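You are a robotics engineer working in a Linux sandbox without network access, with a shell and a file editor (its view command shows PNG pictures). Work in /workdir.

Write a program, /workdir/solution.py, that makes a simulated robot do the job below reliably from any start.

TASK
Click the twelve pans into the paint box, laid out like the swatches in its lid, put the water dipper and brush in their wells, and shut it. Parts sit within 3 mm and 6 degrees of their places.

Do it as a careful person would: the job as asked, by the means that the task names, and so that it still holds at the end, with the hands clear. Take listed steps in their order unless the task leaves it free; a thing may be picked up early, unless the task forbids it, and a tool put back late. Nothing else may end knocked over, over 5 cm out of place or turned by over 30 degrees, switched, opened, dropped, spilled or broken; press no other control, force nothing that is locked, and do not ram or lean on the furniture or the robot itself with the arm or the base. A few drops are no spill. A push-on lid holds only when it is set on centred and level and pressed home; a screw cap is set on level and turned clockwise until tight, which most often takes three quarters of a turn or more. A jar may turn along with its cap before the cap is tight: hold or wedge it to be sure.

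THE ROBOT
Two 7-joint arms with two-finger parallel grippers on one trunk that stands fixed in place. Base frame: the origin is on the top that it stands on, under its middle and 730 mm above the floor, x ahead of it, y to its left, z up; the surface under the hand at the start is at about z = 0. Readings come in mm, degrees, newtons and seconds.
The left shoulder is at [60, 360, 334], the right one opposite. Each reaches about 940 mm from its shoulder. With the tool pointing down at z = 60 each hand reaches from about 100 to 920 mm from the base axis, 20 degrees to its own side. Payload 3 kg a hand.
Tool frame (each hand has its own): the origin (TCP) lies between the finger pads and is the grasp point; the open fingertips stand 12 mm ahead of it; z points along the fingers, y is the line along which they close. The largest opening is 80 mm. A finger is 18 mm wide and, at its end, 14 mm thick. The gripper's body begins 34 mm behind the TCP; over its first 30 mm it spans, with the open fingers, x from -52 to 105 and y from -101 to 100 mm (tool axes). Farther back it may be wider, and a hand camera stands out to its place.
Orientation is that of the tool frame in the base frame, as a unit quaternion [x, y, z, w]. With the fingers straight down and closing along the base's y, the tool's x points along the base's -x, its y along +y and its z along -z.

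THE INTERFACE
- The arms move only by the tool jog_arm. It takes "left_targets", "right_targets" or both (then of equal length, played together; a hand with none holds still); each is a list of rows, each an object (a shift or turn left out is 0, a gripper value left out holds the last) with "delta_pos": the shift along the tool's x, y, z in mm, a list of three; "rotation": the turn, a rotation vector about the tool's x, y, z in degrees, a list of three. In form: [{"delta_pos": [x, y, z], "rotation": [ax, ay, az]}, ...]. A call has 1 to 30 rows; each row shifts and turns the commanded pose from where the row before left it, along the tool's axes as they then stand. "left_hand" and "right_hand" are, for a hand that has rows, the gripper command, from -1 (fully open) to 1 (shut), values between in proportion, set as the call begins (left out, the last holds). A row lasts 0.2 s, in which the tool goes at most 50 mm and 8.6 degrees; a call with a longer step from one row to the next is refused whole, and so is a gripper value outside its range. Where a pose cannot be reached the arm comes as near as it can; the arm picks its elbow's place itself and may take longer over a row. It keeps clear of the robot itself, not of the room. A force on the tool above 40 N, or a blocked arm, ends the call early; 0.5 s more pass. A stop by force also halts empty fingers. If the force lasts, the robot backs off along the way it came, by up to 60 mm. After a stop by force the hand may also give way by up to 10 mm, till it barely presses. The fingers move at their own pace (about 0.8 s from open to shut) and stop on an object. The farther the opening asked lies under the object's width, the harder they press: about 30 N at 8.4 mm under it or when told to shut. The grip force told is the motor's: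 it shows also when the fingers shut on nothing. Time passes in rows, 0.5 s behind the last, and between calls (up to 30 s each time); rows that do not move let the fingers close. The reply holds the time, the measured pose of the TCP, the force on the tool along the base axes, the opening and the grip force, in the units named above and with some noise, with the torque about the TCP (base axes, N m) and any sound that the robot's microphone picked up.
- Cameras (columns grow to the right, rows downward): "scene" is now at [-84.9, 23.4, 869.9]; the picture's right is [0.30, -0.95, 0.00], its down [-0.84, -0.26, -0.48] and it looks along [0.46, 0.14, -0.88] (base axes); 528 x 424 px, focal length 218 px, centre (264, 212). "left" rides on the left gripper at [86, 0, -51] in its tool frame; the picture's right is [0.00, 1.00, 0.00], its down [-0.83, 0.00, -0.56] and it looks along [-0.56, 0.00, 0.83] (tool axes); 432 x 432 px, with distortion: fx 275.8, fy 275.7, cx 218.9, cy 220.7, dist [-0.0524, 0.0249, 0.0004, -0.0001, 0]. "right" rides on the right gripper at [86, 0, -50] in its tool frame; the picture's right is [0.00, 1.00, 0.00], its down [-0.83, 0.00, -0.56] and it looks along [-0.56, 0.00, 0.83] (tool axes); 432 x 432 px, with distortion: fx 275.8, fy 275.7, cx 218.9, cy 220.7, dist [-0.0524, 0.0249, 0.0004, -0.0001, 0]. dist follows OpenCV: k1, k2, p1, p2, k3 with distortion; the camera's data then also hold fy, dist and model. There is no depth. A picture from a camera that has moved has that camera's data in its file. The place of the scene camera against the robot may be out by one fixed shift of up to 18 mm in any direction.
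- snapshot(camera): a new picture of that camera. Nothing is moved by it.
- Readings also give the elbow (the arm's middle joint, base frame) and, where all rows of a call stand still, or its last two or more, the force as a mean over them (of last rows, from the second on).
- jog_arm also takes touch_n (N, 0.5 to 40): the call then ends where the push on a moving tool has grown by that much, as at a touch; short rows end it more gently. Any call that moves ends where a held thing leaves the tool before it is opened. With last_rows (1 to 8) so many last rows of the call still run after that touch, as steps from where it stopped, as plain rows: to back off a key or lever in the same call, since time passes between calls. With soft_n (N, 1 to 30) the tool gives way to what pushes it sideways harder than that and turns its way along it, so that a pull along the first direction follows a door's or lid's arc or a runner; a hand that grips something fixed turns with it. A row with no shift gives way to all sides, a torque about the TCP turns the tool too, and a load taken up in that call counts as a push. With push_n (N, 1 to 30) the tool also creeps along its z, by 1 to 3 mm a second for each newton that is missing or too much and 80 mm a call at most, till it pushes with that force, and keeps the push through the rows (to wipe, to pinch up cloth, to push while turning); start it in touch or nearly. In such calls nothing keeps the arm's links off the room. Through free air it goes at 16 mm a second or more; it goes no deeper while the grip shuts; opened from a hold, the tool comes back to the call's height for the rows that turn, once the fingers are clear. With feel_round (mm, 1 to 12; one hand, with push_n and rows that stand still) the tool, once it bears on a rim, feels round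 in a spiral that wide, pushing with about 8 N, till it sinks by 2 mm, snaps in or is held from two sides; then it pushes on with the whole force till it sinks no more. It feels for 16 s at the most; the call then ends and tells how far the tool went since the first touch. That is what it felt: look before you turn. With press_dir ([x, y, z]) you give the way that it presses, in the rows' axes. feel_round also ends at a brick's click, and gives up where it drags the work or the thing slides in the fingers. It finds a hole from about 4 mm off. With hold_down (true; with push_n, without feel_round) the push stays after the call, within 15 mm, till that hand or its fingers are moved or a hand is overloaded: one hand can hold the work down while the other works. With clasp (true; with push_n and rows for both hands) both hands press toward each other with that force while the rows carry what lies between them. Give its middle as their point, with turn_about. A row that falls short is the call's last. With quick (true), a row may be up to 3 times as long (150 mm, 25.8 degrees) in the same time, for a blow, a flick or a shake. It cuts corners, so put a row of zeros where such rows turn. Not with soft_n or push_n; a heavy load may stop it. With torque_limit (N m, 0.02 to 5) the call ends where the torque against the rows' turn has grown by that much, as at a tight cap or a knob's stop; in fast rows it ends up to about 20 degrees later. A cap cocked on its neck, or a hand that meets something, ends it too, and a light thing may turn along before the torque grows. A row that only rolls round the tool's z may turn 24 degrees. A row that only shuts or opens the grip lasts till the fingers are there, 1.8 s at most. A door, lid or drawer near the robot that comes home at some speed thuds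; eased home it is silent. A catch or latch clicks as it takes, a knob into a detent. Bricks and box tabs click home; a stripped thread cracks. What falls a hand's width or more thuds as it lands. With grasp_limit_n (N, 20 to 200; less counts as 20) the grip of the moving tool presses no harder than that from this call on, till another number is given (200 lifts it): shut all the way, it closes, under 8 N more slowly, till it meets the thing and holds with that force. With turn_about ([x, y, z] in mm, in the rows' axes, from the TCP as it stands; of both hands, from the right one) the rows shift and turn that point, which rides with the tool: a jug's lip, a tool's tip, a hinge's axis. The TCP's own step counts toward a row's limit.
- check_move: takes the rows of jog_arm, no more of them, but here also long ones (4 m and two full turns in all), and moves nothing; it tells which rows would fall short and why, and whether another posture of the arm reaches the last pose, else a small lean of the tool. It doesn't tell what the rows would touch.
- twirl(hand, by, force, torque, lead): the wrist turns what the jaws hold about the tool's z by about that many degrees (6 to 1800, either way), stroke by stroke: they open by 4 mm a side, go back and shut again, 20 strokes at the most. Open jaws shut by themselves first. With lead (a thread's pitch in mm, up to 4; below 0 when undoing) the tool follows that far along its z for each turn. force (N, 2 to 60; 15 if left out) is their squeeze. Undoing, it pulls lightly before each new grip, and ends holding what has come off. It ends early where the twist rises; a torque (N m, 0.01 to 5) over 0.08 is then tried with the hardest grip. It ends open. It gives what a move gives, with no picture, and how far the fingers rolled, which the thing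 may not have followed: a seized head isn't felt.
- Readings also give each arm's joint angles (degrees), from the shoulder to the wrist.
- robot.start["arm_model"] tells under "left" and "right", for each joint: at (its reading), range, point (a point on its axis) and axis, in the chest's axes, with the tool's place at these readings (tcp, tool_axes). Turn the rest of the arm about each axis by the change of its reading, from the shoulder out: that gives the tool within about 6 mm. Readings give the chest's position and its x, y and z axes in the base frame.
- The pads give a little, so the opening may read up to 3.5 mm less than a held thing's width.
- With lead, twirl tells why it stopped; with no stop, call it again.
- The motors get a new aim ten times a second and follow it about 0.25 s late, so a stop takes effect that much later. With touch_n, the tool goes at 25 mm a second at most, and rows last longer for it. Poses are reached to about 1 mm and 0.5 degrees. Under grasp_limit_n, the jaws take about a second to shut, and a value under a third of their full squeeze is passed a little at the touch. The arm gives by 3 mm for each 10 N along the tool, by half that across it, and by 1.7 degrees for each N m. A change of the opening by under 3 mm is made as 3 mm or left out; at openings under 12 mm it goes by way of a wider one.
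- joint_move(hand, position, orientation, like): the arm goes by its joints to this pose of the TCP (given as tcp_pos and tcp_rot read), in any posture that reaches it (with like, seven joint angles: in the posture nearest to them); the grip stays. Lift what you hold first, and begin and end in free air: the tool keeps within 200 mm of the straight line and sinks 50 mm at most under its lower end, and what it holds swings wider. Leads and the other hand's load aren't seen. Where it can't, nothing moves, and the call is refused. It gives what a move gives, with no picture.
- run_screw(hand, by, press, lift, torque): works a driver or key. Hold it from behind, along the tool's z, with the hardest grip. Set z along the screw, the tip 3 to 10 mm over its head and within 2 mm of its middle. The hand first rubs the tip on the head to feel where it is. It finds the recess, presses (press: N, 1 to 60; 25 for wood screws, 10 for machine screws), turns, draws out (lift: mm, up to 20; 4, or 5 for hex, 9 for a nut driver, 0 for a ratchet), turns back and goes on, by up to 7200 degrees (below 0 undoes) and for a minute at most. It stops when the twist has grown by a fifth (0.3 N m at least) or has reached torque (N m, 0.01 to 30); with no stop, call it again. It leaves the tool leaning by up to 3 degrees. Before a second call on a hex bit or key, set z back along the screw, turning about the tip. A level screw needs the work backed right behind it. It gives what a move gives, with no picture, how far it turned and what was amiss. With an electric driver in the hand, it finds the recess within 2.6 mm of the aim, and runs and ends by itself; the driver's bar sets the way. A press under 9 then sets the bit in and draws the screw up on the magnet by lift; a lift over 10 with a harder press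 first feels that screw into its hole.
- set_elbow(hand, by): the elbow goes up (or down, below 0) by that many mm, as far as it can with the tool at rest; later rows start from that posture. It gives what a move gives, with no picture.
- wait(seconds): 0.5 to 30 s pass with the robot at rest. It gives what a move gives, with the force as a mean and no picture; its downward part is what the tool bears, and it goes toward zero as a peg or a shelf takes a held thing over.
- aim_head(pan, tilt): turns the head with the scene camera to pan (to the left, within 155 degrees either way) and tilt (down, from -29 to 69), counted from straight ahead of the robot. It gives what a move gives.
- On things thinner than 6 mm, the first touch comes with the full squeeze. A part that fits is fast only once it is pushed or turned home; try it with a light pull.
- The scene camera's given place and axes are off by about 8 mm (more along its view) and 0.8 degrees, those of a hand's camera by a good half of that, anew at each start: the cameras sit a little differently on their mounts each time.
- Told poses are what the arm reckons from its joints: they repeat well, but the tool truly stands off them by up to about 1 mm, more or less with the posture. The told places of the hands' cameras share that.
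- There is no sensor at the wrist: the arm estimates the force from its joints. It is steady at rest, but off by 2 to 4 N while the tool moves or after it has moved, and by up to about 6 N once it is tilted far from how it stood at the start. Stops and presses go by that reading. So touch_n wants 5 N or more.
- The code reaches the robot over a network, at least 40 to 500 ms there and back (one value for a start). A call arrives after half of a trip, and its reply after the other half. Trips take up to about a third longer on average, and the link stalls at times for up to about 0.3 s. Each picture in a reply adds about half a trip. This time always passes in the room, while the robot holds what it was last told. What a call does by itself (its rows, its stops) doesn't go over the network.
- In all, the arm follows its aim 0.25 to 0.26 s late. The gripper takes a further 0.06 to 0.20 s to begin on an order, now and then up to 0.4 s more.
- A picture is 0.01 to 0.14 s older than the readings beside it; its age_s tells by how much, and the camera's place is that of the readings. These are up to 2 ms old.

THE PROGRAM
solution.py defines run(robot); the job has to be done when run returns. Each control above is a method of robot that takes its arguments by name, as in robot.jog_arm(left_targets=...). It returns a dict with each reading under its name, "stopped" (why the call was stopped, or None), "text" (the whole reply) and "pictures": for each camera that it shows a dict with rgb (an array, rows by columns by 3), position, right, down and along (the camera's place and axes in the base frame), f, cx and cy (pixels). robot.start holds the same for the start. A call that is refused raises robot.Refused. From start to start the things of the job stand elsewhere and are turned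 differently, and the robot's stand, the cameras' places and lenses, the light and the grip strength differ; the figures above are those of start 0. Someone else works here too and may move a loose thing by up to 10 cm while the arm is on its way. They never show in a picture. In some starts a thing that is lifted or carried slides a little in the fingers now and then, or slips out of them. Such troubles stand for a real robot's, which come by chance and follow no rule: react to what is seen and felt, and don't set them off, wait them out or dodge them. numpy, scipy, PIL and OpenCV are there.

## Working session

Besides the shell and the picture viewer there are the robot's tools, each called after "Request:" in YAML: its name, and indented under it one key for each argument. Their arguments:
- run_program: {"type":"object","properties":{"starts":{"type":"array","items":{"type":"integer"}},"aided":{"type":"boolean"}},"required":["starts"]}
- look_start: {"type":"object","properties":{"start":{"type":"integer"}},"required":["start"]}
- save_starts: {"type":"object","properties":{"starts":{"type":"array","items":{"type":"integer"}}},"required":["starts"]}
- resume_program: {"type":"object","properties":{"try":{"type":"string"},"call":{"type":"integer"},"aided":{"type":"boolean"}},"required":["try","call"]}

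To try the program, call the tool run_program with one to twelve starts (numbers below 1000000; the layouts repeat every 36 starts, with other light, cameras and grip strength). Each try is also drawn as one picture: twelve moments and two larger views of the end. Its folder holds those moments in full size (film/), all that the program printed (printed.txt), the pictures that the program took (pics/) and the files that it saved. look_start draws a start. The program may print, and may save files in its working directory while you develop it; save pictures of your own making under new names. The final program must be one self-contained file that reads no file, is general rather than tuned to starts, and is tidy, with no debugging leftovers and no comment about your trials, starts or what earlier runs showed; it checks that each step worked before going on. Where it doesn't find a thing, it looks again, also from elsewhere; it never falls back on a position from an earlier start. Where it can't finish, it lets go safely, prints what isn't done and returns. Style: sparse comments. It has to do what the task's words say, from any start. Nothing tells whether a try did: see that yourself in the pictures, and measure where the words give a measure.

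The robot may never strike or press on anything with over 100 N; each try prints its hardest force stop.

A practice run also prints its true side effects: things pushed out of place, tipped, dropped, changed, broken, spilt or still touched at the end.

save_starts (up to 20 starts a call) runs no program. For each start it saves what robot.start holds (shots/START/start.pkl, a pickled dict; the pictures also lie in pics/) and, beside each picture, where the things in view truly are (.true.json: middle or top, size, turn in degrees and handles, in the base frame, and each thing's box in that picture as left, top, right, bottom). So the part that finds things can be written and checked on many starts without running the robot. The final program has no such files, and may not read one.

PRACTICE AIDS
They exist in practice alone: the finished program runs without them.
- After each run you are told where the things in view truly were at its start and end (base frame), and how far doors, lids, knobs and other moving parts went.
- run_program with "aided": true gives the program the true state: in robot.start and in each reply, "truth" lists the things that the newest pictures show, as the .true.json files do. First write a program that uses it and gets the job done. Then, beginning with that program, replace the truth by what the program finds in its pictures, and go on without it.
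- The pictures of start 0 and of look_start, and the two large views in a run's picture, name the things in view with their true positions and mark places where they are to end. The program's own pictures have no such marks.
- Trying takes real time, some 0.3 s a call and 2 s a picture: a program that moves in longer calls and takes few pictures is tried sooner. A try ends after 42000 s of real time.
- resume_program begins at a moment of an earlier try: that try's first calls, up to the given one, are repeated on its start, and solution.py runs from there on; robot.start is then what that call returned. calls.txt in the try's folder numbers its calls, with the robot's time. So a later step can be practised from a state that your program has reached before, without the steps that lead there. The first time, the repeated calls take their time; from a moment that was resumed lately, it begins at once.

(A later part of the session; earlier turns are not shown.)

Request:
run_program:
  starts: [0,15]
  aided: true

```text
start 0: the program ran to its end; ended at 238 s after 197 calls; force stops 0; side effects: none; picture: runs/009_start0/film.png
truly, at the start (base frame, mm): paint box middle [441.0, 216.0, 12.0], turned 39.0 degrees; water dipper middle [148.0, -27.0, 17.0], turned 91.0 degrees; watercolor brush middle [724.0, -17.0, 14.0], turned 162.0 degrees; yellow paint pan middle [290.0, 146.0, 15.0], turned 162.0 degrees; orange paint pan middle [199.0, 102.0, 15.0], turned 10.0 degrees; red paint pan middle [222.0, 334.0, 7.0], turned -132.0 degrees; pink paint pan middle [603.0, 298.0, 7.0], turned -158.0 degrees; purple paint pan middle [85.0, 193.0, 10.0], turned -91.0 degrees; blue paint pan middle [627.0, 251.0, 7.0], turned 180.0 degrees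; teal paint pan middle [113.0, 97.0, 15.0], turned -111.0 degrees; green paint pan middle [615.0, 198.0, 7.0], turned 86.0 degrees; beige paint pan middle [812.0, 299.0, 7.0], turned 156.0 degrees; brown paint pan middle [625.0, 151.0, 15.0], turned -27.0 degrees; gray paint pan middle [725.0, 311.0, 7.0], turned -67.0 degrees; black paint pan middle [476.0, 56.0, 15.0], turned -20.0 degrees; green project board middle [450.0, 10.0, 4.0], turned -180.0 degrees
truly, at the end (base frame, mm): paint box middle [441.0, 216.0, 12.0], turned 39.0 degrees; water dipper middle [148.0, -27.0, 17.0], turned 91.0 degrees; watercolor brush middle [724.0, -17.0, 14.0], turned 162.0 degrees; yellow paint pan middle [290.0, 146.0, 15.0], turned 162.0 degrees; orange paint pan middle [199.0, 102.0, 15.0], turned 10.0 degrees; red paint pan middle [222.0, 334.0, 7.0], turned -132.0 degrees; purple paint pan middle [85.0, 193.0, 10.0], turned -91.0 degrees; teal paint pan middle [135.0, 31.0, 15.0], turned -107.0 degrees; beige paint pan middle [812.0, 299.0, 7.0], turned 156.0 degrees; gray paint pan middle [725.0, 311.0, 7.0], turned -67.0 degrees; black paint pan middle [476.0, 56.0, 15.0], turned -20.0 degrees; yellow t-shirt middle [947.0, 20.0, 33.0], its own corners (two of the hem, then the upper outer ends) [[931.0, -28.0, 1.0], [935.0, 38.0, 1.0], [930.0, 105.0, 1.0], [986.0, -44.0, 1.0]], the middle of its top edge [944.0, 63.0, 40.0], 18% lying open
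truly, parts that move: paint box lid turns from 0 (shut) to 150 (open) degrees: 150 at the start, 150 to 150 on the way, 150 at the end
2.2   1.8 121.3  -5.3  70.7  -4.3] 44.7
look 37 [442. 226.  17.] [ 58.  -0. 160.] [ 9.4 42.4  3.2 98.4  8.3 92.8  9.2] 47.6
look 42 [442. 226.  17.] [-20.  57. 159.] [  1.1   2.2   0.6 162.3  91.9  31.1  34.5] 54.0
look 47 [442. 226.  17.] [-20. -57. 159.] [ 51.7  21.7  -4.4 139.3 -57.4  62.1 -25.7] 61.5
box [441.73 217.22  19.13  -2.56   0.74  39.55] [-4.24  1.83 -1.68 -0.43 -0.66 -0.07] [np.float64(0.92), np.float64(0.94), np.float64(0.91), np.float64(0.96), np.float64(0.88), np.float64(0.85)] [ 87.4363062   -3.67460613 -53.10540653]
board [452.  10.   8.   0.   0.   0.]
purple paint pan [85.0, 193.0, 10.0] -91.0 90
look 50 [ 85. 193.  10.] [  0.   1. 189.] [ 63.4  -7.8   8.9 167.5   9.   54.6   4.3] 65.9
teal paint pan [113.0, 97.0, 15.0] -111.0 0
look 57 [113.  97.  15.] [ -1.   0. 140.] [ 60.8  10.6   3.2 154.1  23.9  47.8  13. ] 74.0
water dipper [148.0, -27.0, 17.0] 91.0 0
look 65 [148. -27.  17.] [  0.  -0. 140.] [ 56.8  23.9   8.8 130.5  18.5  56.6  21.7] 86.7
orange paint pan [199.0, 102.0, 15.0] 10.0 0
look 77 [199. 102.  15.] [  0.  -0. 140.] [ 56.2  16.6   4.2 143.1  -1.6  55.1   2.2] 99.3
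red paint pan [222.0, 334.0, 7.0] -132.0 0
look 89 [222. 334.   7.] [  0.   0. 190.] [ 14.1  -7.4   3.5 168.   -9.   53.7  -5. ] 112.6
yellow paint pan [290.0, 146.0, 15.0] 162.0 0
look 96 [290. 146.  15.] [ -0.  -0. 140.] [ 34.2  18.6   4.4 139.6   3.6  56.3   5.9] 120.7
black paint pan [476.0, 56.0, 15.0] -20.0 0
look 108 [476.  56.  15.] [  1.   0. 140.] [ 14.4  34.   10.1 113.7  25.4  57.7  35.6] 136.8
pink paint pan [603.0, 298.0, 7.0] -158.0 0
look 120 [603. 298.   7.] [  0.   0. 140.] [ 12.3  38.7  -2.5 100.1  -4.8  54.9 -16.6] 150.9
green paint pan [615.0, 198.0, 7.0] 86.0 0
look 132 [615. 198.   7.] [ -0.   0. 140.] [ 7.7 39.7  1.8 98.6  9.4 54.  32.9] 163.6
brown paint pan [625.0, 151.0, 15.0] -27.0 0
look 144 [625. 151.  15.] [ -0.  -1. 140.] [ -0.5  41.1  10.3 101.8  30.5  56.3  47. ] 177.5
blue paint pan [627.0, 251.0, 7.0] 180.0 0
look 156 [627. 251.   7.] [ -0.  -1. 140.] [ 19.8  39.6  -2.2  99.  -11.2  52.6 -34.1] 190.6
watercolor brush [724.0, -17.0, 14.0] 162.0 0
look 167 [724. -17.  14.] [  0.   1. 170.] [12.4 64.1 11.8 56.4 24.8 70.  67.9] 203.3
gray paint pan [725.0, 311.0, 7.0] -67.0 0
look 178 [725. 311.   7.] [ -1.   0. 140.] [-1.4 59.4  0.8 62.   6.2 71.8 26.6] 215.3
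beige paint pan [812.0, 299.0, 7.0] 156.0 0
look 190 [812. 299.   7.] [ -0.   0. 141.] [ 15.2  49.2  -4.1  85.  -16.3  41.9 -95.3] 228.9
cpu 7 s, 198 calls, 40 pictures

start 15: the program ran to its end; ended at 268 s after 208 calls; force stops 0; side effects: none; picture: runs/009_start15/film.png
truly, at the start (base frame, mm): paint box middle [560.0, 208.0, 13.0], turned 36.0 degrees; water dipper middle [317.0, -93.0, 17.0], turned -156.0 degrees; watercolor brush middle [835.0, -37.0, 14.0], turned 54.0 degrees; yellow paint pan middle [489.0, 55.0, 15.0], turned -22.0 degrees; orange paint pan middle [320.0, 295.0, 7.0], turned 148.0 degrees; red paint pan middle [242.0, 91.0, 15.0], turned -69.0 degrees; pink paint pan middle [770.0, 326.0, 7.0], turned 70.0 degrees; purple paint pan middle [175.0, 218.0, 7.0], turned -72.0 degrees; blue paint pan middle [749.0, 258.0, 7.0], turned -88.0 degrees; teal paint pan middle [312.0, 64.0, 15.0], turned -153.0 degrees; green paint pan middle [753.0, 121.0, 15.0], turned 96.0 degrees; beige paint pan middle [840.0, 101.0, 15.0], turned -96.0 degrees; brown paint pan middle [730.0, 189.0, 11.0], turned 75.0 degrees; gray paint pan middle [904.0, 183.0, 12.0], turned -71.0 degrees; black paint pan middle [390.0, 78.0, 15.0], turned 173.0 degrees; green project board middle [550.0, 10.0, 4.0], turned -180.0 degrees
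truly, at the end (base frame, mm): paint box middle [560.0, 208.0, 13.0], turned 36.0 degrees; water dipper middle [317.0, -93.0, 17.0], turned -156.0 degrees; watercolor brush middle [835.0, -37.0, 14.0], turned 54.0 degrees; yellow paint pan middle [489.0, 55.0, 15.0], turned -22.0 degrees; orange paint pan middle [232.0, 323.0, 7.0], turned 143.0 degrees; red paint pan middle [242.0, 91.0, 15.0], turned -69.0 degrees; purple paint pan middle [175.0, 218.0, 7.0], turned -72.0 degrees; teal paint pan middle [312.0, 64.0, 15.0], turned -153.0 degrees; green paint pan middle [753.0, 121.0, 15.0], turned 96.0 degrees; beige paint pan middle [840.0, 101.0, 15.0], turned -96.0 degrees; gray paint pan middle [904.0, 183.0, 12.0], turned -71.0 degrees; black paint pan middle [390.0, 78.0, 15.0], turned 173.0 degrees; yellow t-shirt middle [1047.0, 20.0, 33.0], its own corners (two of the hem, then the upper outer ends) [[1031.0, -28.0, 1.0], [1035.0, 38.0, 1.0], [1030.0, 105.0, 1.0], [1086.0, -44.0, 1.0]], the middle of its top edge [1044.0, 63.0, 40.0], 18% lying open; green project board middle [550.0, 10.0, 4.0], turned -180.0 degrees; paint box lid middle [480.0, 318.0, 38.0], turned to 150.0 degrees (shut 0.0, open 150.0)
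truly, parts that move: paint box lid turns from 0 (shut) to 150 (open) degrees: 150 at the start, 150 to 150 on the way, 150 at the end
0
look 37 [556. 207.  24.] [ 58.  -0. 160.] [  9.3  65.1   3.9  54.7   7.2 113.5  12.3] 49.7
look 42 [556. 207.  24.] [-20.  57. 159.] [  0.3  13.    3.7 144.9  82.3  30.   47.8] 57.2
look 47 [556. 207.  24.] [-49. -84. 139.] [ 59.9  31.4 -17.3 124.5 -51.1  52.8 -34. ] 65.0
box [559.84 208.13  19.62  -2.63   0.94  36.49] [2.81 1.39 4.27 0.21 0.12 0.22] [np.float64(0.87), np.float64(0.92), np.float64(0.96), np.float64(0.96), np.float64(0.95), np.float64(0.96)] [ 84.45919816   3.51371193 -47.90401357]
board [550.  10.   8.   0.   0.   0.]
purple paint pan [175.0, 218.0, 7.0] -72.0 0
look 52 [175. 218.   7.] [ -0.   0. 140.] [ 48.4   5.1   6.2 163.5  -4.7  45.3  -0.7] 71.1
red paint pan [242.0, 91.0, 15.0] -69.0 0
look 59 [242.  91.  15.] [ -0.  -0. 140.] [ 44.1  17.8   4.8 139.3  11.4  55.9  10.1] 79.4
teal paint pan [312.0, 64.0, 15.0] -153.0 0
look 71 [312.  64.  15.] [ -0.   1. 140.] [ 38.7  25.5   6.2 125.7   6.7  61.9  10. ] 93.7
water dipper [317.0, -93.0, 17.0] -156.0 0
look 83 [317. -93.  17.] [ -0.   0. 140.] [ 32.6  28.5  15.8 124.4  39.2  43.2  44.5] 108.7
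orange paint pan [320.0, 295.0, 7.0] 148.0 0
look 95 [320. 295.   7.] [ -0.   1. 140.] [ 43.2   6.9  -9.7 161.5 -43.   40.6 -16.4] 124.6
black paint pan [390.0, 78.0, 15.0] 173.0 0
look 107 [390.  78.  15.] [ -0.  -1. 141.] [ 27.   28.4   4.7 120.5  17.1  61.9  19.7] 146.6
yellow paint pan [489.0, 55.0, 15.0] -22.0 0
look 119 [489.  55.  15.] [ -1.   0. 140.] [ 15.1  35.    9.5 110.4  25.4  58.7  36. ] 161.3
brown paint pan [730.0, 189.0, 11.0] 75.0 56
look 131 [730. 189.  11.] [  0.   0. 140.] [ 30.8  57.1  -8.4  71.3 -24.7  69.5 -52. ] 176.3
blue paint pan [749.0, 258.0, 7.0] -88.0 0
look 143 [749. 258.   7.] [ -0.  -0. 140.] [ 27.6  55.7 -11.7  75.6 -24.6  64.1 -56.1] 190.6
green paint pan [753.0, 121.0, 15.0] 96.0 0
look 155 [753. 121.  15.] [ -0.   0. 139.] [ 37.1  52.7 -11.1  81.4 -32.4  51.7 -67.9] 204.4
pink paint pan [770.0, 326.0, 7.0] 70.0 0
look 167 [770. 326.   7.] [  0.  -0. 140.] [ 23.3  56.1 -13.9  76.  -24.3  60.4 -61.1] 217.6
watercolor brush [835.0, -37.0, 14.0] 54.0 0
look 178 [835. -37.  14.] [  0.   0. 170.] [  36.5   59.2  -10.9   72.1  -23.5   21.9 -126.7] 230.8
beige paint pan [840.0, 101.0, 15.0] -96.0 0
look 189 [840. 101.  15.] [ -0.   0. 140.] [ 34.8  58.1 -15.7  76.5 -30.2  31.4 -97.5] 243.4
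gray paint pan [904.0, 183.0, 12.0] -71.0 31
look 201 [904. 183.  12.] [ -0.   0. 140.] [  24.1   65.   -12.8   64.4  -27.8   32.  -107.5] 258.1
cpu 7 s, 209 calls, 41 pictures
```

```bash
cd /workdir && ls -la . src dev runs && cat src/a_geometry.py
```

```text
.:
total 72
drwxr-xr-x  9 agent agent  4096 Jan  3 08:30 .
drwxr-xr-x 22 root  root   4096 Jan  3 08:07 ..
drwxr-xr-x  2 agent agent  4096 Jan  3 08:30 dev
drwxr-xr-x  2 agent agent  4096 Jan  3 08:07 pics
drwxr-xr-x 10 agent agent  4096 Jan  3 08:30 runs
drwxr-xr-x 38 agent agent  4096 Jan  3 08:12 shots
-rw-r--r--  1 agent agent 34696 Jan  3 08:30 solution.py
drwxr-xr-x  2 agent agent  4096 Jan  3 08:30 src
drwxr-xr-x  3 agent agent  4096 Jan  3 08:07 start0
drwxr-xr-x  2 agent agent  4096 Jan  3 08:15 v

dev:
total 40
drwxr-xr-x 2 agent agent 4096 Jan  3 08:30 .
drwxr-xr-x 9 agent agent 4096 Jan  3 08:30 ..
-rw-r--r-- 1 agent agent 3101 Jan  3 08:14 base.py
-rw-r--r-- 1 agent agent  661 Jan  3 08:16 cam.py
-rw-r--r-- 1 agent agent 2856 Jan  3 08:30 collect.py
-rw-r--r-- 1 agent agent 4623 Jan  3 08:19 geo.py
-rw-r--r-- 1 agent agent 1115 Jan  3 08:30 hook.py
-rwxr-xr-x 1 agent agent  117 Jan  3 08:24 pr.sh
-rw-r--r-- 1 agent agent 1023 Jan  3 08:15 sheet.py

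runs:
total 40
drwxr-xr-x 10 agent agent 4096 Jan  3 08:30 .
drwxr-xr-x  9 agent agent 4096 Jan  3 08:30 ..
drwxr-xr-x  3 agent agent 4096 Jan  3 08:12 003_start1
drwxr-xr-x  4 agent agent 4096 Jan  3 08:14 004_start1
drwxr-xr-x  4 agent agent 4096 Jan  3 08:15 005_start1
drwxr-xr-x  4 agent agent 4096 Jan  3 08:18 006_start1
drwxr-xr-x  4 agent agent 4096 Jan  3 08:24 007_start1
drwxr-xr-x  4 agent agent 4096 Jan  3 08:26 008_start1
drwxr-xr-x  4 agent agent 4096 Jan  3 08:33 009_start0
drwxr-xr-x  4 agent agent 4096 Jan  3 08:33 009_start15

src:
total 44
drwxr-xr-x 2 agent agent  4096 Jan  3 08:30 .
drwxr-xr-x 9 agent agent  4096 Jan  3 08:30 ..
-rw-r--r-- 1 agent agent  6108 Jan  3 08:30 a_geometry.py
-rw-r--r-- 1 agent agent 11743 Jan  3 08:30 b_arm.py
-rw-r--r-- 1 agent agent 12874 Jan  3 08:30 c_vision.py
"""Fill the paint box like the swatches in its lid, stow the dipper and the brush, and shut it.

The left arm does the work, guided by its hand camera. Lengths are in mm, angles in degrees.
The box frame lies in the middle of the deck: x toward the dipper's well, y toward the hinge.
"""
import itertools

import cv2
import numpy as np
from scipy.optimize import linear_sum_assignment
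from scipy.spatial.transform import Rotation

EX, EY, EZ = np.eye(3)
DOWN = np.diag([-1.0, 1.0, -1.0])
TIP = 12.3

BOX_HALF = np.array([100.0, 67.5])
BOX_HEIGHT = 14.0
DECK_HALF = np.array([95.9, 63.5])
WELLS = [np.array([-78.0 + 23.5 * i, y]) for y in (44.0, -6.0) for i in range(6)]
WELL_HALF = np.array([10.1, 15.6])
WELL_DEPTH = 5.0
DIPPER_WELL, DIPPER_WELL_RADIUS = np.array([73.0, 22.0]), 17.55
GROOVE, GROOVE_HALF = np.array([0.0, -49.0]), np.array([76.8, 6.6])
HINGE_Y, LID_LENGTH, LID_DEPTH, LID_OPEN = 68.5, 136.0, 16.5, 150.0
BOARD_HALF, BOARD_HEIGHT = np.array([380.0, 165.0]), 8.0


class Trouble(Exception):
    """A step did not work out."""


class Dropped(Trouble):
    """The held part left the fingers."""


# Geometry

def norm(v):
    return np.linalg.norm(v, axis=-1)


def unit(v):
    v = np.asarray(v, float)
    return v / np.maximum(norm(v), 1e-12)[..., None]


def dot(a, b):
    return (a * b).sum(-1)


def angle_between(a, b):
    return np.degrees(np.arccos(np.clip(dot(unit(a), unit(b)), -1, 1)))


def turn(axis, degrees):
    vectors = np.asarray(degrees, float)[..., None] * unit(axis)
    return Rotation.from_rotvec(vectors, degrees=True).as_matrix()


def swing(a, b, share=1.0):
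    """The shortest rotation from direction a to b, or a share of it."""
    return turn(np.cross(a, b), share * angle_between(a, b))


def rotvec(R):
    return Rotation.from_matrix(R).as_rotvec(degrees=True)


def pose(R=np.eye(3), p=(0.0, 0.0, 0.0)):
    R, p = np.asarray(R, float), np.asarray(p, float)
    T = np.zeros(np.broadcast_shapes(R.shape[:-2], p.shape[:-1]) + (4, 4))
    T[..., :3, :3], T[..., :3, 3], T[..., 3, 3] = R, p, 1.0
    return T


def twist(v):
    return pose(Rotation.from_rotvec(v[3:], degrees=True).as_matrix(), v[:3])


def untwist(T):
    return np.r_[T[:3, 3], rotvec(T[:3, :3])]


def inv(T):
    return np.linalg.inv(T)


def apply(T, points):
    return np.asarray(points, float) @ T[:3, :3].T + T[:3, 3]


def shifted(T, by):
    return pose(T[..., :3, :3], T[..., :3, 3] + by)


def backed(T, by):
    return shifted(T, -by * T[..., :3, 2])


def grid(*axes):
    return np.array(list(itertools.product(*axes)), float)


def block(low, high, T=np.eye(4)):
    """An oriented box as five rows: three axes, centre, half sizes."""
    low, high = np.array(low, float), np.array(high, float)
    return np.vstack([T[:3, :3].T, apply(T, (low + high) / 2), np.abs(high - low) / 2])


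def placed(blocks, T):
    """Blocks (n, 5, 3) carried to poses (..., 4, 4), as (..., n, 5, 3)."""
    blocks = np.asarray(blocks)
    out = blocks @ np.swapaxes(T[..., None, :3, :3], -1, -2)
    out[..., 3, :] += T[..., None, :3, 3]
    out[..., 4, :] = blocks[:, 4]
    return out


def corners(b):
    return b[3] + (grid((-1, 1), (-1, 1), (-1, 1)) * b[4]) @ b[:3]


def distance_to(points, blocks):
    """Distances (..., n) from points to blocks."""
    local = np.einsum('...nk,njk->...nj', points[..., None, :] - blocks[:, 3], blocks[:, :3])
    return norm(np.maximum(np.abs(local) - blocks[:, 4], 0))


def clearance(bodies, obstacles, far=30.0):
    """The least gap, by separating axes, between each body (n, k, 5, 3) and the obstacles."""
    rough = distance_to(bodies[:, :, 3], obstacles) - norm(bodies[:, :, 4])[..., None]
    n, k, m = np.nonzero(rough < far)
    a, b = bodies[n, k], obstacles[m]
    crossed = np.cross(a[:, :3, None], b[:, None, :3]).reshape(-1, 9, 3) + 1e-6 * EZ
    axes = np.concatenate([a[:, :3], b[:, :3], unit(crossed)], axis=1)
    gap = np.abs(dot(axes, (a[:, 3] - b[:, 3])[:, None]))
    for side in (a, b):
        gap -= dot(np.abs(axes @ np.swapaxes(side[:, :3], 1, 2)), side[:, None, 4])
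    least = np.full(len(bodies), far)
    np.minimum.at(least, n, gap.max(1))
    return least


def hidden(eye, points, blocks, margin=0.0):
    """Whether the blocks stand between the eye and each point."""
    if len(blocks) == 0:
        return np.zeros(points.shape[:-1], bool)
    blocks = np.asarray(blocks)
    start = np.einsum('nk,njk->nj', eye - blocks[:, 3], blocks[:, :3])
    way = np.einsum('...k,njk->...nj', points - eye, blocks[:, :3]) + 1e-9
    reach = (blocks[:, 4] + margin) / np.abs(way)
    enter, leave = (-start / way - reach).max(-1), (-start / way + reach).min(-1)
    return ((enter < leave) & (enter < 1) & (leave > 0)).any(-1)


def finger_blocks(opening):
    pieces = ((9.0, 0.0, 14.0, -5.0, TIP), (10.0, 0.0, 21.0, -17.0, -5.0),
              (10.5, 6.0, 27.0, -36.0, -17.0))
    return np.array([block((-x, s * (opening / 2 + y0), z0), (x, s * (opening / 2 + y1), z1))
                     for s in (-1, 1) for x, y0, y1, z0, z1 in pieces])


HAND = np.array([
    block((-23, -104, -135), (23, 104, -32.5)),
    block((-54, -20, -84), (0, 20, -40)),
    block((68, -18, -76), (108, 18, -36)),
    block((20, -10, -94), (70, 10, -54)),
    block((-46, -46, -290), (46, 46, -98)),
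    block((-24, 40, -158), (24, 104, -108))])

ROBOT_FEET = np.array([
    block((-50, -36, 0), (50, 36, 58)),
    block((-36, -50, 0), (36, 50, 58)),
    block((-110, -24, 58), (77, 24, 108)),
    block((-90, -20, 108), (18, 20, 900)),
    block((-95, 270, 0), (135, 450, 30)),
    block((-60, 295, 30), (125, 425, 260))])


def hand_blocks(opening):
    return np.concatenate([finger_blocks(opening), HAND])


def lid_frame(box, angle):
    """x as in the box, y from the hinge to the latch, z out of the lid's inside."""
    return box @ pose(turn(EX, 180 - angle), (0, HINGE_Y, 0))


def base_block(box):
    return block((*-BOX_HALF, -BOX_HEIGHT), (*BOX_HALF, 0), box)


def lid_block(box, angle=LID_OPEN):
    return block((-BOX_HALF[0], 0, -LID_DEPTH), (BOX_HALF[0], LID_LENGTH + 4, 0),
                 lid_frame(box, angle))
```

```bash
cd /workdir && cat src/b_arm.py
```

```text
# The arm

class Kinematics:
    """The left arm's model, for many postures at once."""

    REST = np.array([0.0, 10.0, 0.0, 120.0, 0.0, 55.0, -45.0])
    STIFFNESS = np.array([0.1, 0.1, 1.0, 0.1, 0.6, 0.2, 0.05])
    STRAIGHTEST_ELBOW = 38.0

    def __init__(self, start):
        model = start['arm_model']['left']
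        chest = pose(np.array(start['chest axes']).T, start['chest position'])
        self.zero = np.array(model['at'])
        self.points = apply(chest, model['point'])
        self.axes = unit(np.array(model['axis']) @ chest[:3, :3].T)
        self.tool = chest @ pose(np.array(model['tool_axes']).T, model['tcp'])
        self.low, self.high = (np.array(model['range']) + [4, -4]).T
        self.low[3] = self.STRAIGHTEST_ELBOW
        self.shoulder = self.points[1]

    def forward(self, q):
        """Tool poses, joint points and joint axes."""
        T, points, axes = np.eye(4)[None], [], []
        for i, (point, axis) in enumerate(zip(self.points, self.axes)):
            R = turn(axis, q[:, i] - self.zero[i])
            T = T @ pose(R, point - R @ point)
            points.append(T[:, :3, :3] @ point + T[:, :3, 3])
            axes.append(T[:, :3, :3] @ axis)
        return T @ self.tool, np.stack(points, 1), np.stack(axes, 1)

    def solve(self, goals, seeds, relax=0.25, rounds=40):
        """Postures for the goals, starting from the seeds, and whether they reach them."""
        q = np.array(np.broadcast_to(seeds, (len(goals), 7)))
        for i in range(rounds + 1):
            T, points, axes = self.forward(q)
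            miss = goals[:, :3, 3] - T[:, :3, 3]
            skew = rotvec(goals[:, :3, :3] @ np.swapaxes(T[:, :3, :3], 1, 2))
            if i == rounds:
                return q, (norm(miss) < 0.4) & (norm(skew) < 0.3)
            Jt = np.concatenate([np.cross(axes, T[:, None, :3, 3] - points) / 300, axes], axis=2)
            J = np.swapaxes(Jt, 1, 2)
            drift = (relax if i < rounds - 12 else 0) * self.STIFFNESS * (self.REST - q)
            error = np.c_[np.degrees(miss / 300), skew] - dot(J, drift[:, None])
            step = drift + (Jt @ np.linalg.solve(J @ Jt + 1e-3 * np.eye(6), error[..., None]))[..., 0]
            step /= np.maximum(np.abs(step).max(1, keepdims=True) / 25, 1)
            q = np.clip(q + step, self.low, self.high)

    def seeds(self, goals):
        """Starting postures (n, k, 7) with the arm facing each goal."""
        out = goals[:, :3, 3] - self.shoulder
        ahead = self.points[6] - self.shoulder
        swung = np.degrees(np.arctan2(out[:, 1], out[:, 0]) - np.arctan2(ahead[1], ahead[0]))
        q = np.tile(self.REST, (len(goals), 6, 1))
        q[:, :, 0] = (self.zero[0] + swung * self.axes[0, 2])[:, None] + [0, 0, -50, -50, 30, 30]
        q[:, :, 2] = [0, 0, 15, 15, -60, -60]
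        q[:, :, 4] = [0, 0, 60, 60, 60, 60]
        q[:, :, 6] += [-80, 80, -80, 80, -80, 80]
        return q

    def strain(self, q):
        room = np.minimum(q - self.low, self.high - q)
        return (self.STIFFNESS * ((q - self.REST) / 45) ** 2 + 3 * np.exp(-room / 5)).sum(-1)

    def links(self, q):
        """Blocks (n, k, 5, 3) along the forearm."""
        _, points, axes = self.forward(q)
        frame = np.stack([axes[:, 4], axes[:, 5], np.cross(axes[:, 4], axes[:, 5])], 1)
        out = np.zeros((len(q), 4, 5, 3))
        for k, share in enumerate((0.0, 0.33, 0.67, 1.0)):
            out[:, k, :3] = frame
            out[:, k, 3] = points[:, 3] + share * (points[:, 4] - points[:, 3])
            out[:, k, 4] = (55, 70, 55)
        return out


class Arm:
    """Moves the left arm and keeps track of its commanded pose."""

    def __init__(self, robot, obstacles):
        self.robot, self.obstacles = robot, obstacles
        self.model = Kinematics(robot.start)
        self.reading = robot.start
        self.command = self.tool
        self.load = None
        self.sounds = ''

    @property
    def tool(self):
        R = Rotation.from_quat(self.reading['left_tcp_rot']).as_matrix()
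        return pose(R, self.reading['left_tcp_pos'])

    @property
    def joints(self):
        return np.array(self.reading['left_joint angles'])

    @property
    def opening(self):
        return self.reading['left_opening']

    @property
    def force(self):
        return np.array(self.reading['left_wrist_force'])

    def body(self, opening=None):
        hand = hand_blocks(self.opening if opening is None else opening)
        return hand if self.load is None else np.concatenate([hand, self.load[None]])

    def take_reply(self, reply):
        self.reading = reply
        self.sounds += ''.join(s for s in reply['text'].splitlines() if s.startswith('heard'))
        if reply['stopped'] or 'out of reach' in reply['text']:
            self.command = self.tool
        if self.load is not None and (self.opening < 6 or 'left the' in (reply['stopped'] or '')):
            self.load = None
            raise Dropped('the part slipped out of the fingers')

    def rows(self, goals, step):
        out, at = [], self.command
        for goal in goals:
            shift, spin = goal[:3, 3] - at[:3, 3], rotvec(at[:3, :3].T @ goal[:3, :3])
            n = int(max(1, np.ceil(norm(shift) / step), np.ceil(norm(spin) / 8)))
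            for i in range(n):
                R = at[:3, :3] @ turn(spin, norm(spin) * i / n)
                out.append({'delta_pos': (shift @ R / n).tolist(), 'rotation': (spin / n).tolist()})
            at = goal
        return out

    def move(self, *goals, step=35.0, opening=None, **options):
        """Go straight through the goals; False if the arm was stopped or fell short."""
        rows = self.rows(goals, step)
        if opening is not None:
            options['left_hand'] = float(np.clip(1 - opening / 40, -1, 1))
        for i in range(0, len(rows), 30):
            reply = self.robot.jog_arm(left_targets=rows[i:i + 30], **options)
            self.command = goals[-1]
            self.take_reply(reply)
            if reply['stopped'] or 'out of reach' in reply['text']:
                return False
        return True

    def in_reach(self, *goals):
        rows = self.rows(goals, 35.0)[:30]
        return 'fall short' not in self.robot.check_move(left_targets=rows)['text']

    def grip(self, opening):
        self.move(self.command, self.command, opening=opening)
        for _ in range(3):
            if abs(self.opening - opening) < 1.5 or self.reading['left_gripper_force'] > 10:
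                break
            self.move(self.command, self.command)

    def settle(self, goal, within, tries=5):
        """Bring the tool over the goal; a small hop breaks the joints' dead band."""
        for _ in range(tries):
            miss = goal[:3, 3] - self.tool[:3, 3]
            if norm((miss @ goal[:3, :3])[:2]) < within and norm(miss) < 1.0:
                break
            aim = pose(goal[:3, :3], self.command[:3, 3] + miss * (0.5 if norm(miss) < 1.2 else 0.9))
            self.move(backed(aim, 2.5), aim)

    def gaps(self, q, body, obstacles):
        tools = self.model.forward(q)[0]
        return np.minimum(clearance(placed(body, tools), np.concatenate([obstacles, ROBOT_FEET])),
                          clearance(self.model.links(q), np.concatenate([obstacles, ROBOT_FEET[:4]])))

    def choices(self, paths, costs, body, obstacles, margin):
        """Yield (index, first posture) for tool paths (n, k, 4, 4) that are free and in reach."""
        costs, model = np.asarray(costs, float), self.model
        wrist = backed(paths, 207)[..., :3, 3] - model.shoulder
        along = dot(wrist, paths[..., :3, 2])
        stretch = np.hypot(along, np.sqrt(np.maximum(dot(wrist, wrist) - along ** 2, 0)) - 88)
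        order = np.argsort(costs, kind='stable')
        order = order[(stretch[order] < 716).all(1)]
        solid = np.concatenate([obstacles, ROBOT_FEET])
        for many in np.array_split(order, len(order) // 400 + 1):
            for k in reversed(range(paths.shape[1])):
                many = many[clearance(placed(body, paths[many, k]), solid, margin + 1) > margin]
            for i in range(0, len(many), 24):
                seeds = model.seeds(paths[many[i:i + 24], -1])
                index = np.repeat(many[i:i + 24], seeds.shape[1])
                q, good = model.solve(paths[index, -1], seeds.reshape(-1, 7))
                strain = model.strain(q)
                good &= self.gaps(q, body, obstacles) > margin - 0.5
                for k in reversed(range(paths.shape[1] - 1)):
                    q, reached = model.solve(paths[index, k], q, 0, 10)
                    good &= reached
                    strain = np.maximum(strain, model.strain(q))
                total = costs[index] + strain + np.abs(q - self.joints).max(1) / 60
                told = set()
                for j in np.argsort(total):
                    if good[j] and index[j] not in told:
                        told.add(index[j])
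                        yield index[j], q[j]

    def route(self, goal, posture):
        """The lowest free way: up from here, over by the joints, down to the goal."""
        body, obstacles = self.body(), self.obstacles()
        ends, postures = np.array([self.command, goal]), np.array([self.joints, posture])
        share = np.linspace(0, 1, 40)[:, None]
        best = None
        for height in (0, 75, 105, 140, 190, 260):
            lifted = ends.copy()
            for T in lifted:
                rise = max(height - T[2, 3], 0)
                T[:3, 3] += rise * EZ - min(rise, 40) * T[:3, 2] * (1, 1, 0)
            q, good = self.model.solve(lifted, postures, 0, 20)
            if not good.all() and height:
                continue
            gap = self.gaps(q[0] + share * (q[1] - q[0]), body, obstacles).min()
            if best is None or gap > best[0] + 1:
                best = gap, lifted, q[1]
            if gap > 18:
                break
        return best

    def travel(self, goal, posture):
        """Go through free air to the goal; False if there is no way."""
        gap, (here, there), q = self.route(goal, posture)
        if gap < 1:
            return False
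        if norm(here[:3, 3] - self.command[:3, 3]) > 1:
            self.move(here)
        near = np.abs(q - self.joints).max() < 14
        if not (near and self.move(there)):
            try:
                reply = self.robot.joint_move(
                    hand='left', position=there[:3, 3].tolist(), like=q.tolist(),
                    orientation=Rotation.from_matrix(there[:3, :3]).as_quat().tolist())
            except self.robot.Refused:
                return False
            self.command = there
            self.take_reply(reply)
            if reply['stopped']:
                return False
        if norm(there[:3, 3] - goal[:3, 3]) > 1:
            self.move(goal)
        if norm(self.tool[:3, 3] - self.command[:3, 3]) > 4:
            self.command = self.tool
        return norm(self.tool[:3, 3] - goal[:3, 3]) < 6

    def go_to_any(self, goals, costs, margin=14.0):
        options = self.choices(goals[:, None], costs, self.body(), self.obstacles(), margin)
        return any(self.travel(goals[i], q) for i, q in itertools.islice(options, 6))


def park_right_arm(robot):
    """Lift the idle hand and draw it back over its own foot."""
    start = robot.start
    R = Rotation.from_quat(start['right_tcp_rot']).as_matrix()
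    x, y, z = start['right_tcp_pos']
    rows = []
    for shift in np.diff([(x, y, z), (x - 30, y - 30, 460), (380, -440, 520)], axis=0):
        n = int(norm(shift) // 45) + 1
        rows += [{'delta_pos': (shift @ R / n).tolist()}] * n
    for i in range(0, len(rows), 30):
        robot.jog_arm(right_targets=rows[i:i + 30])
```

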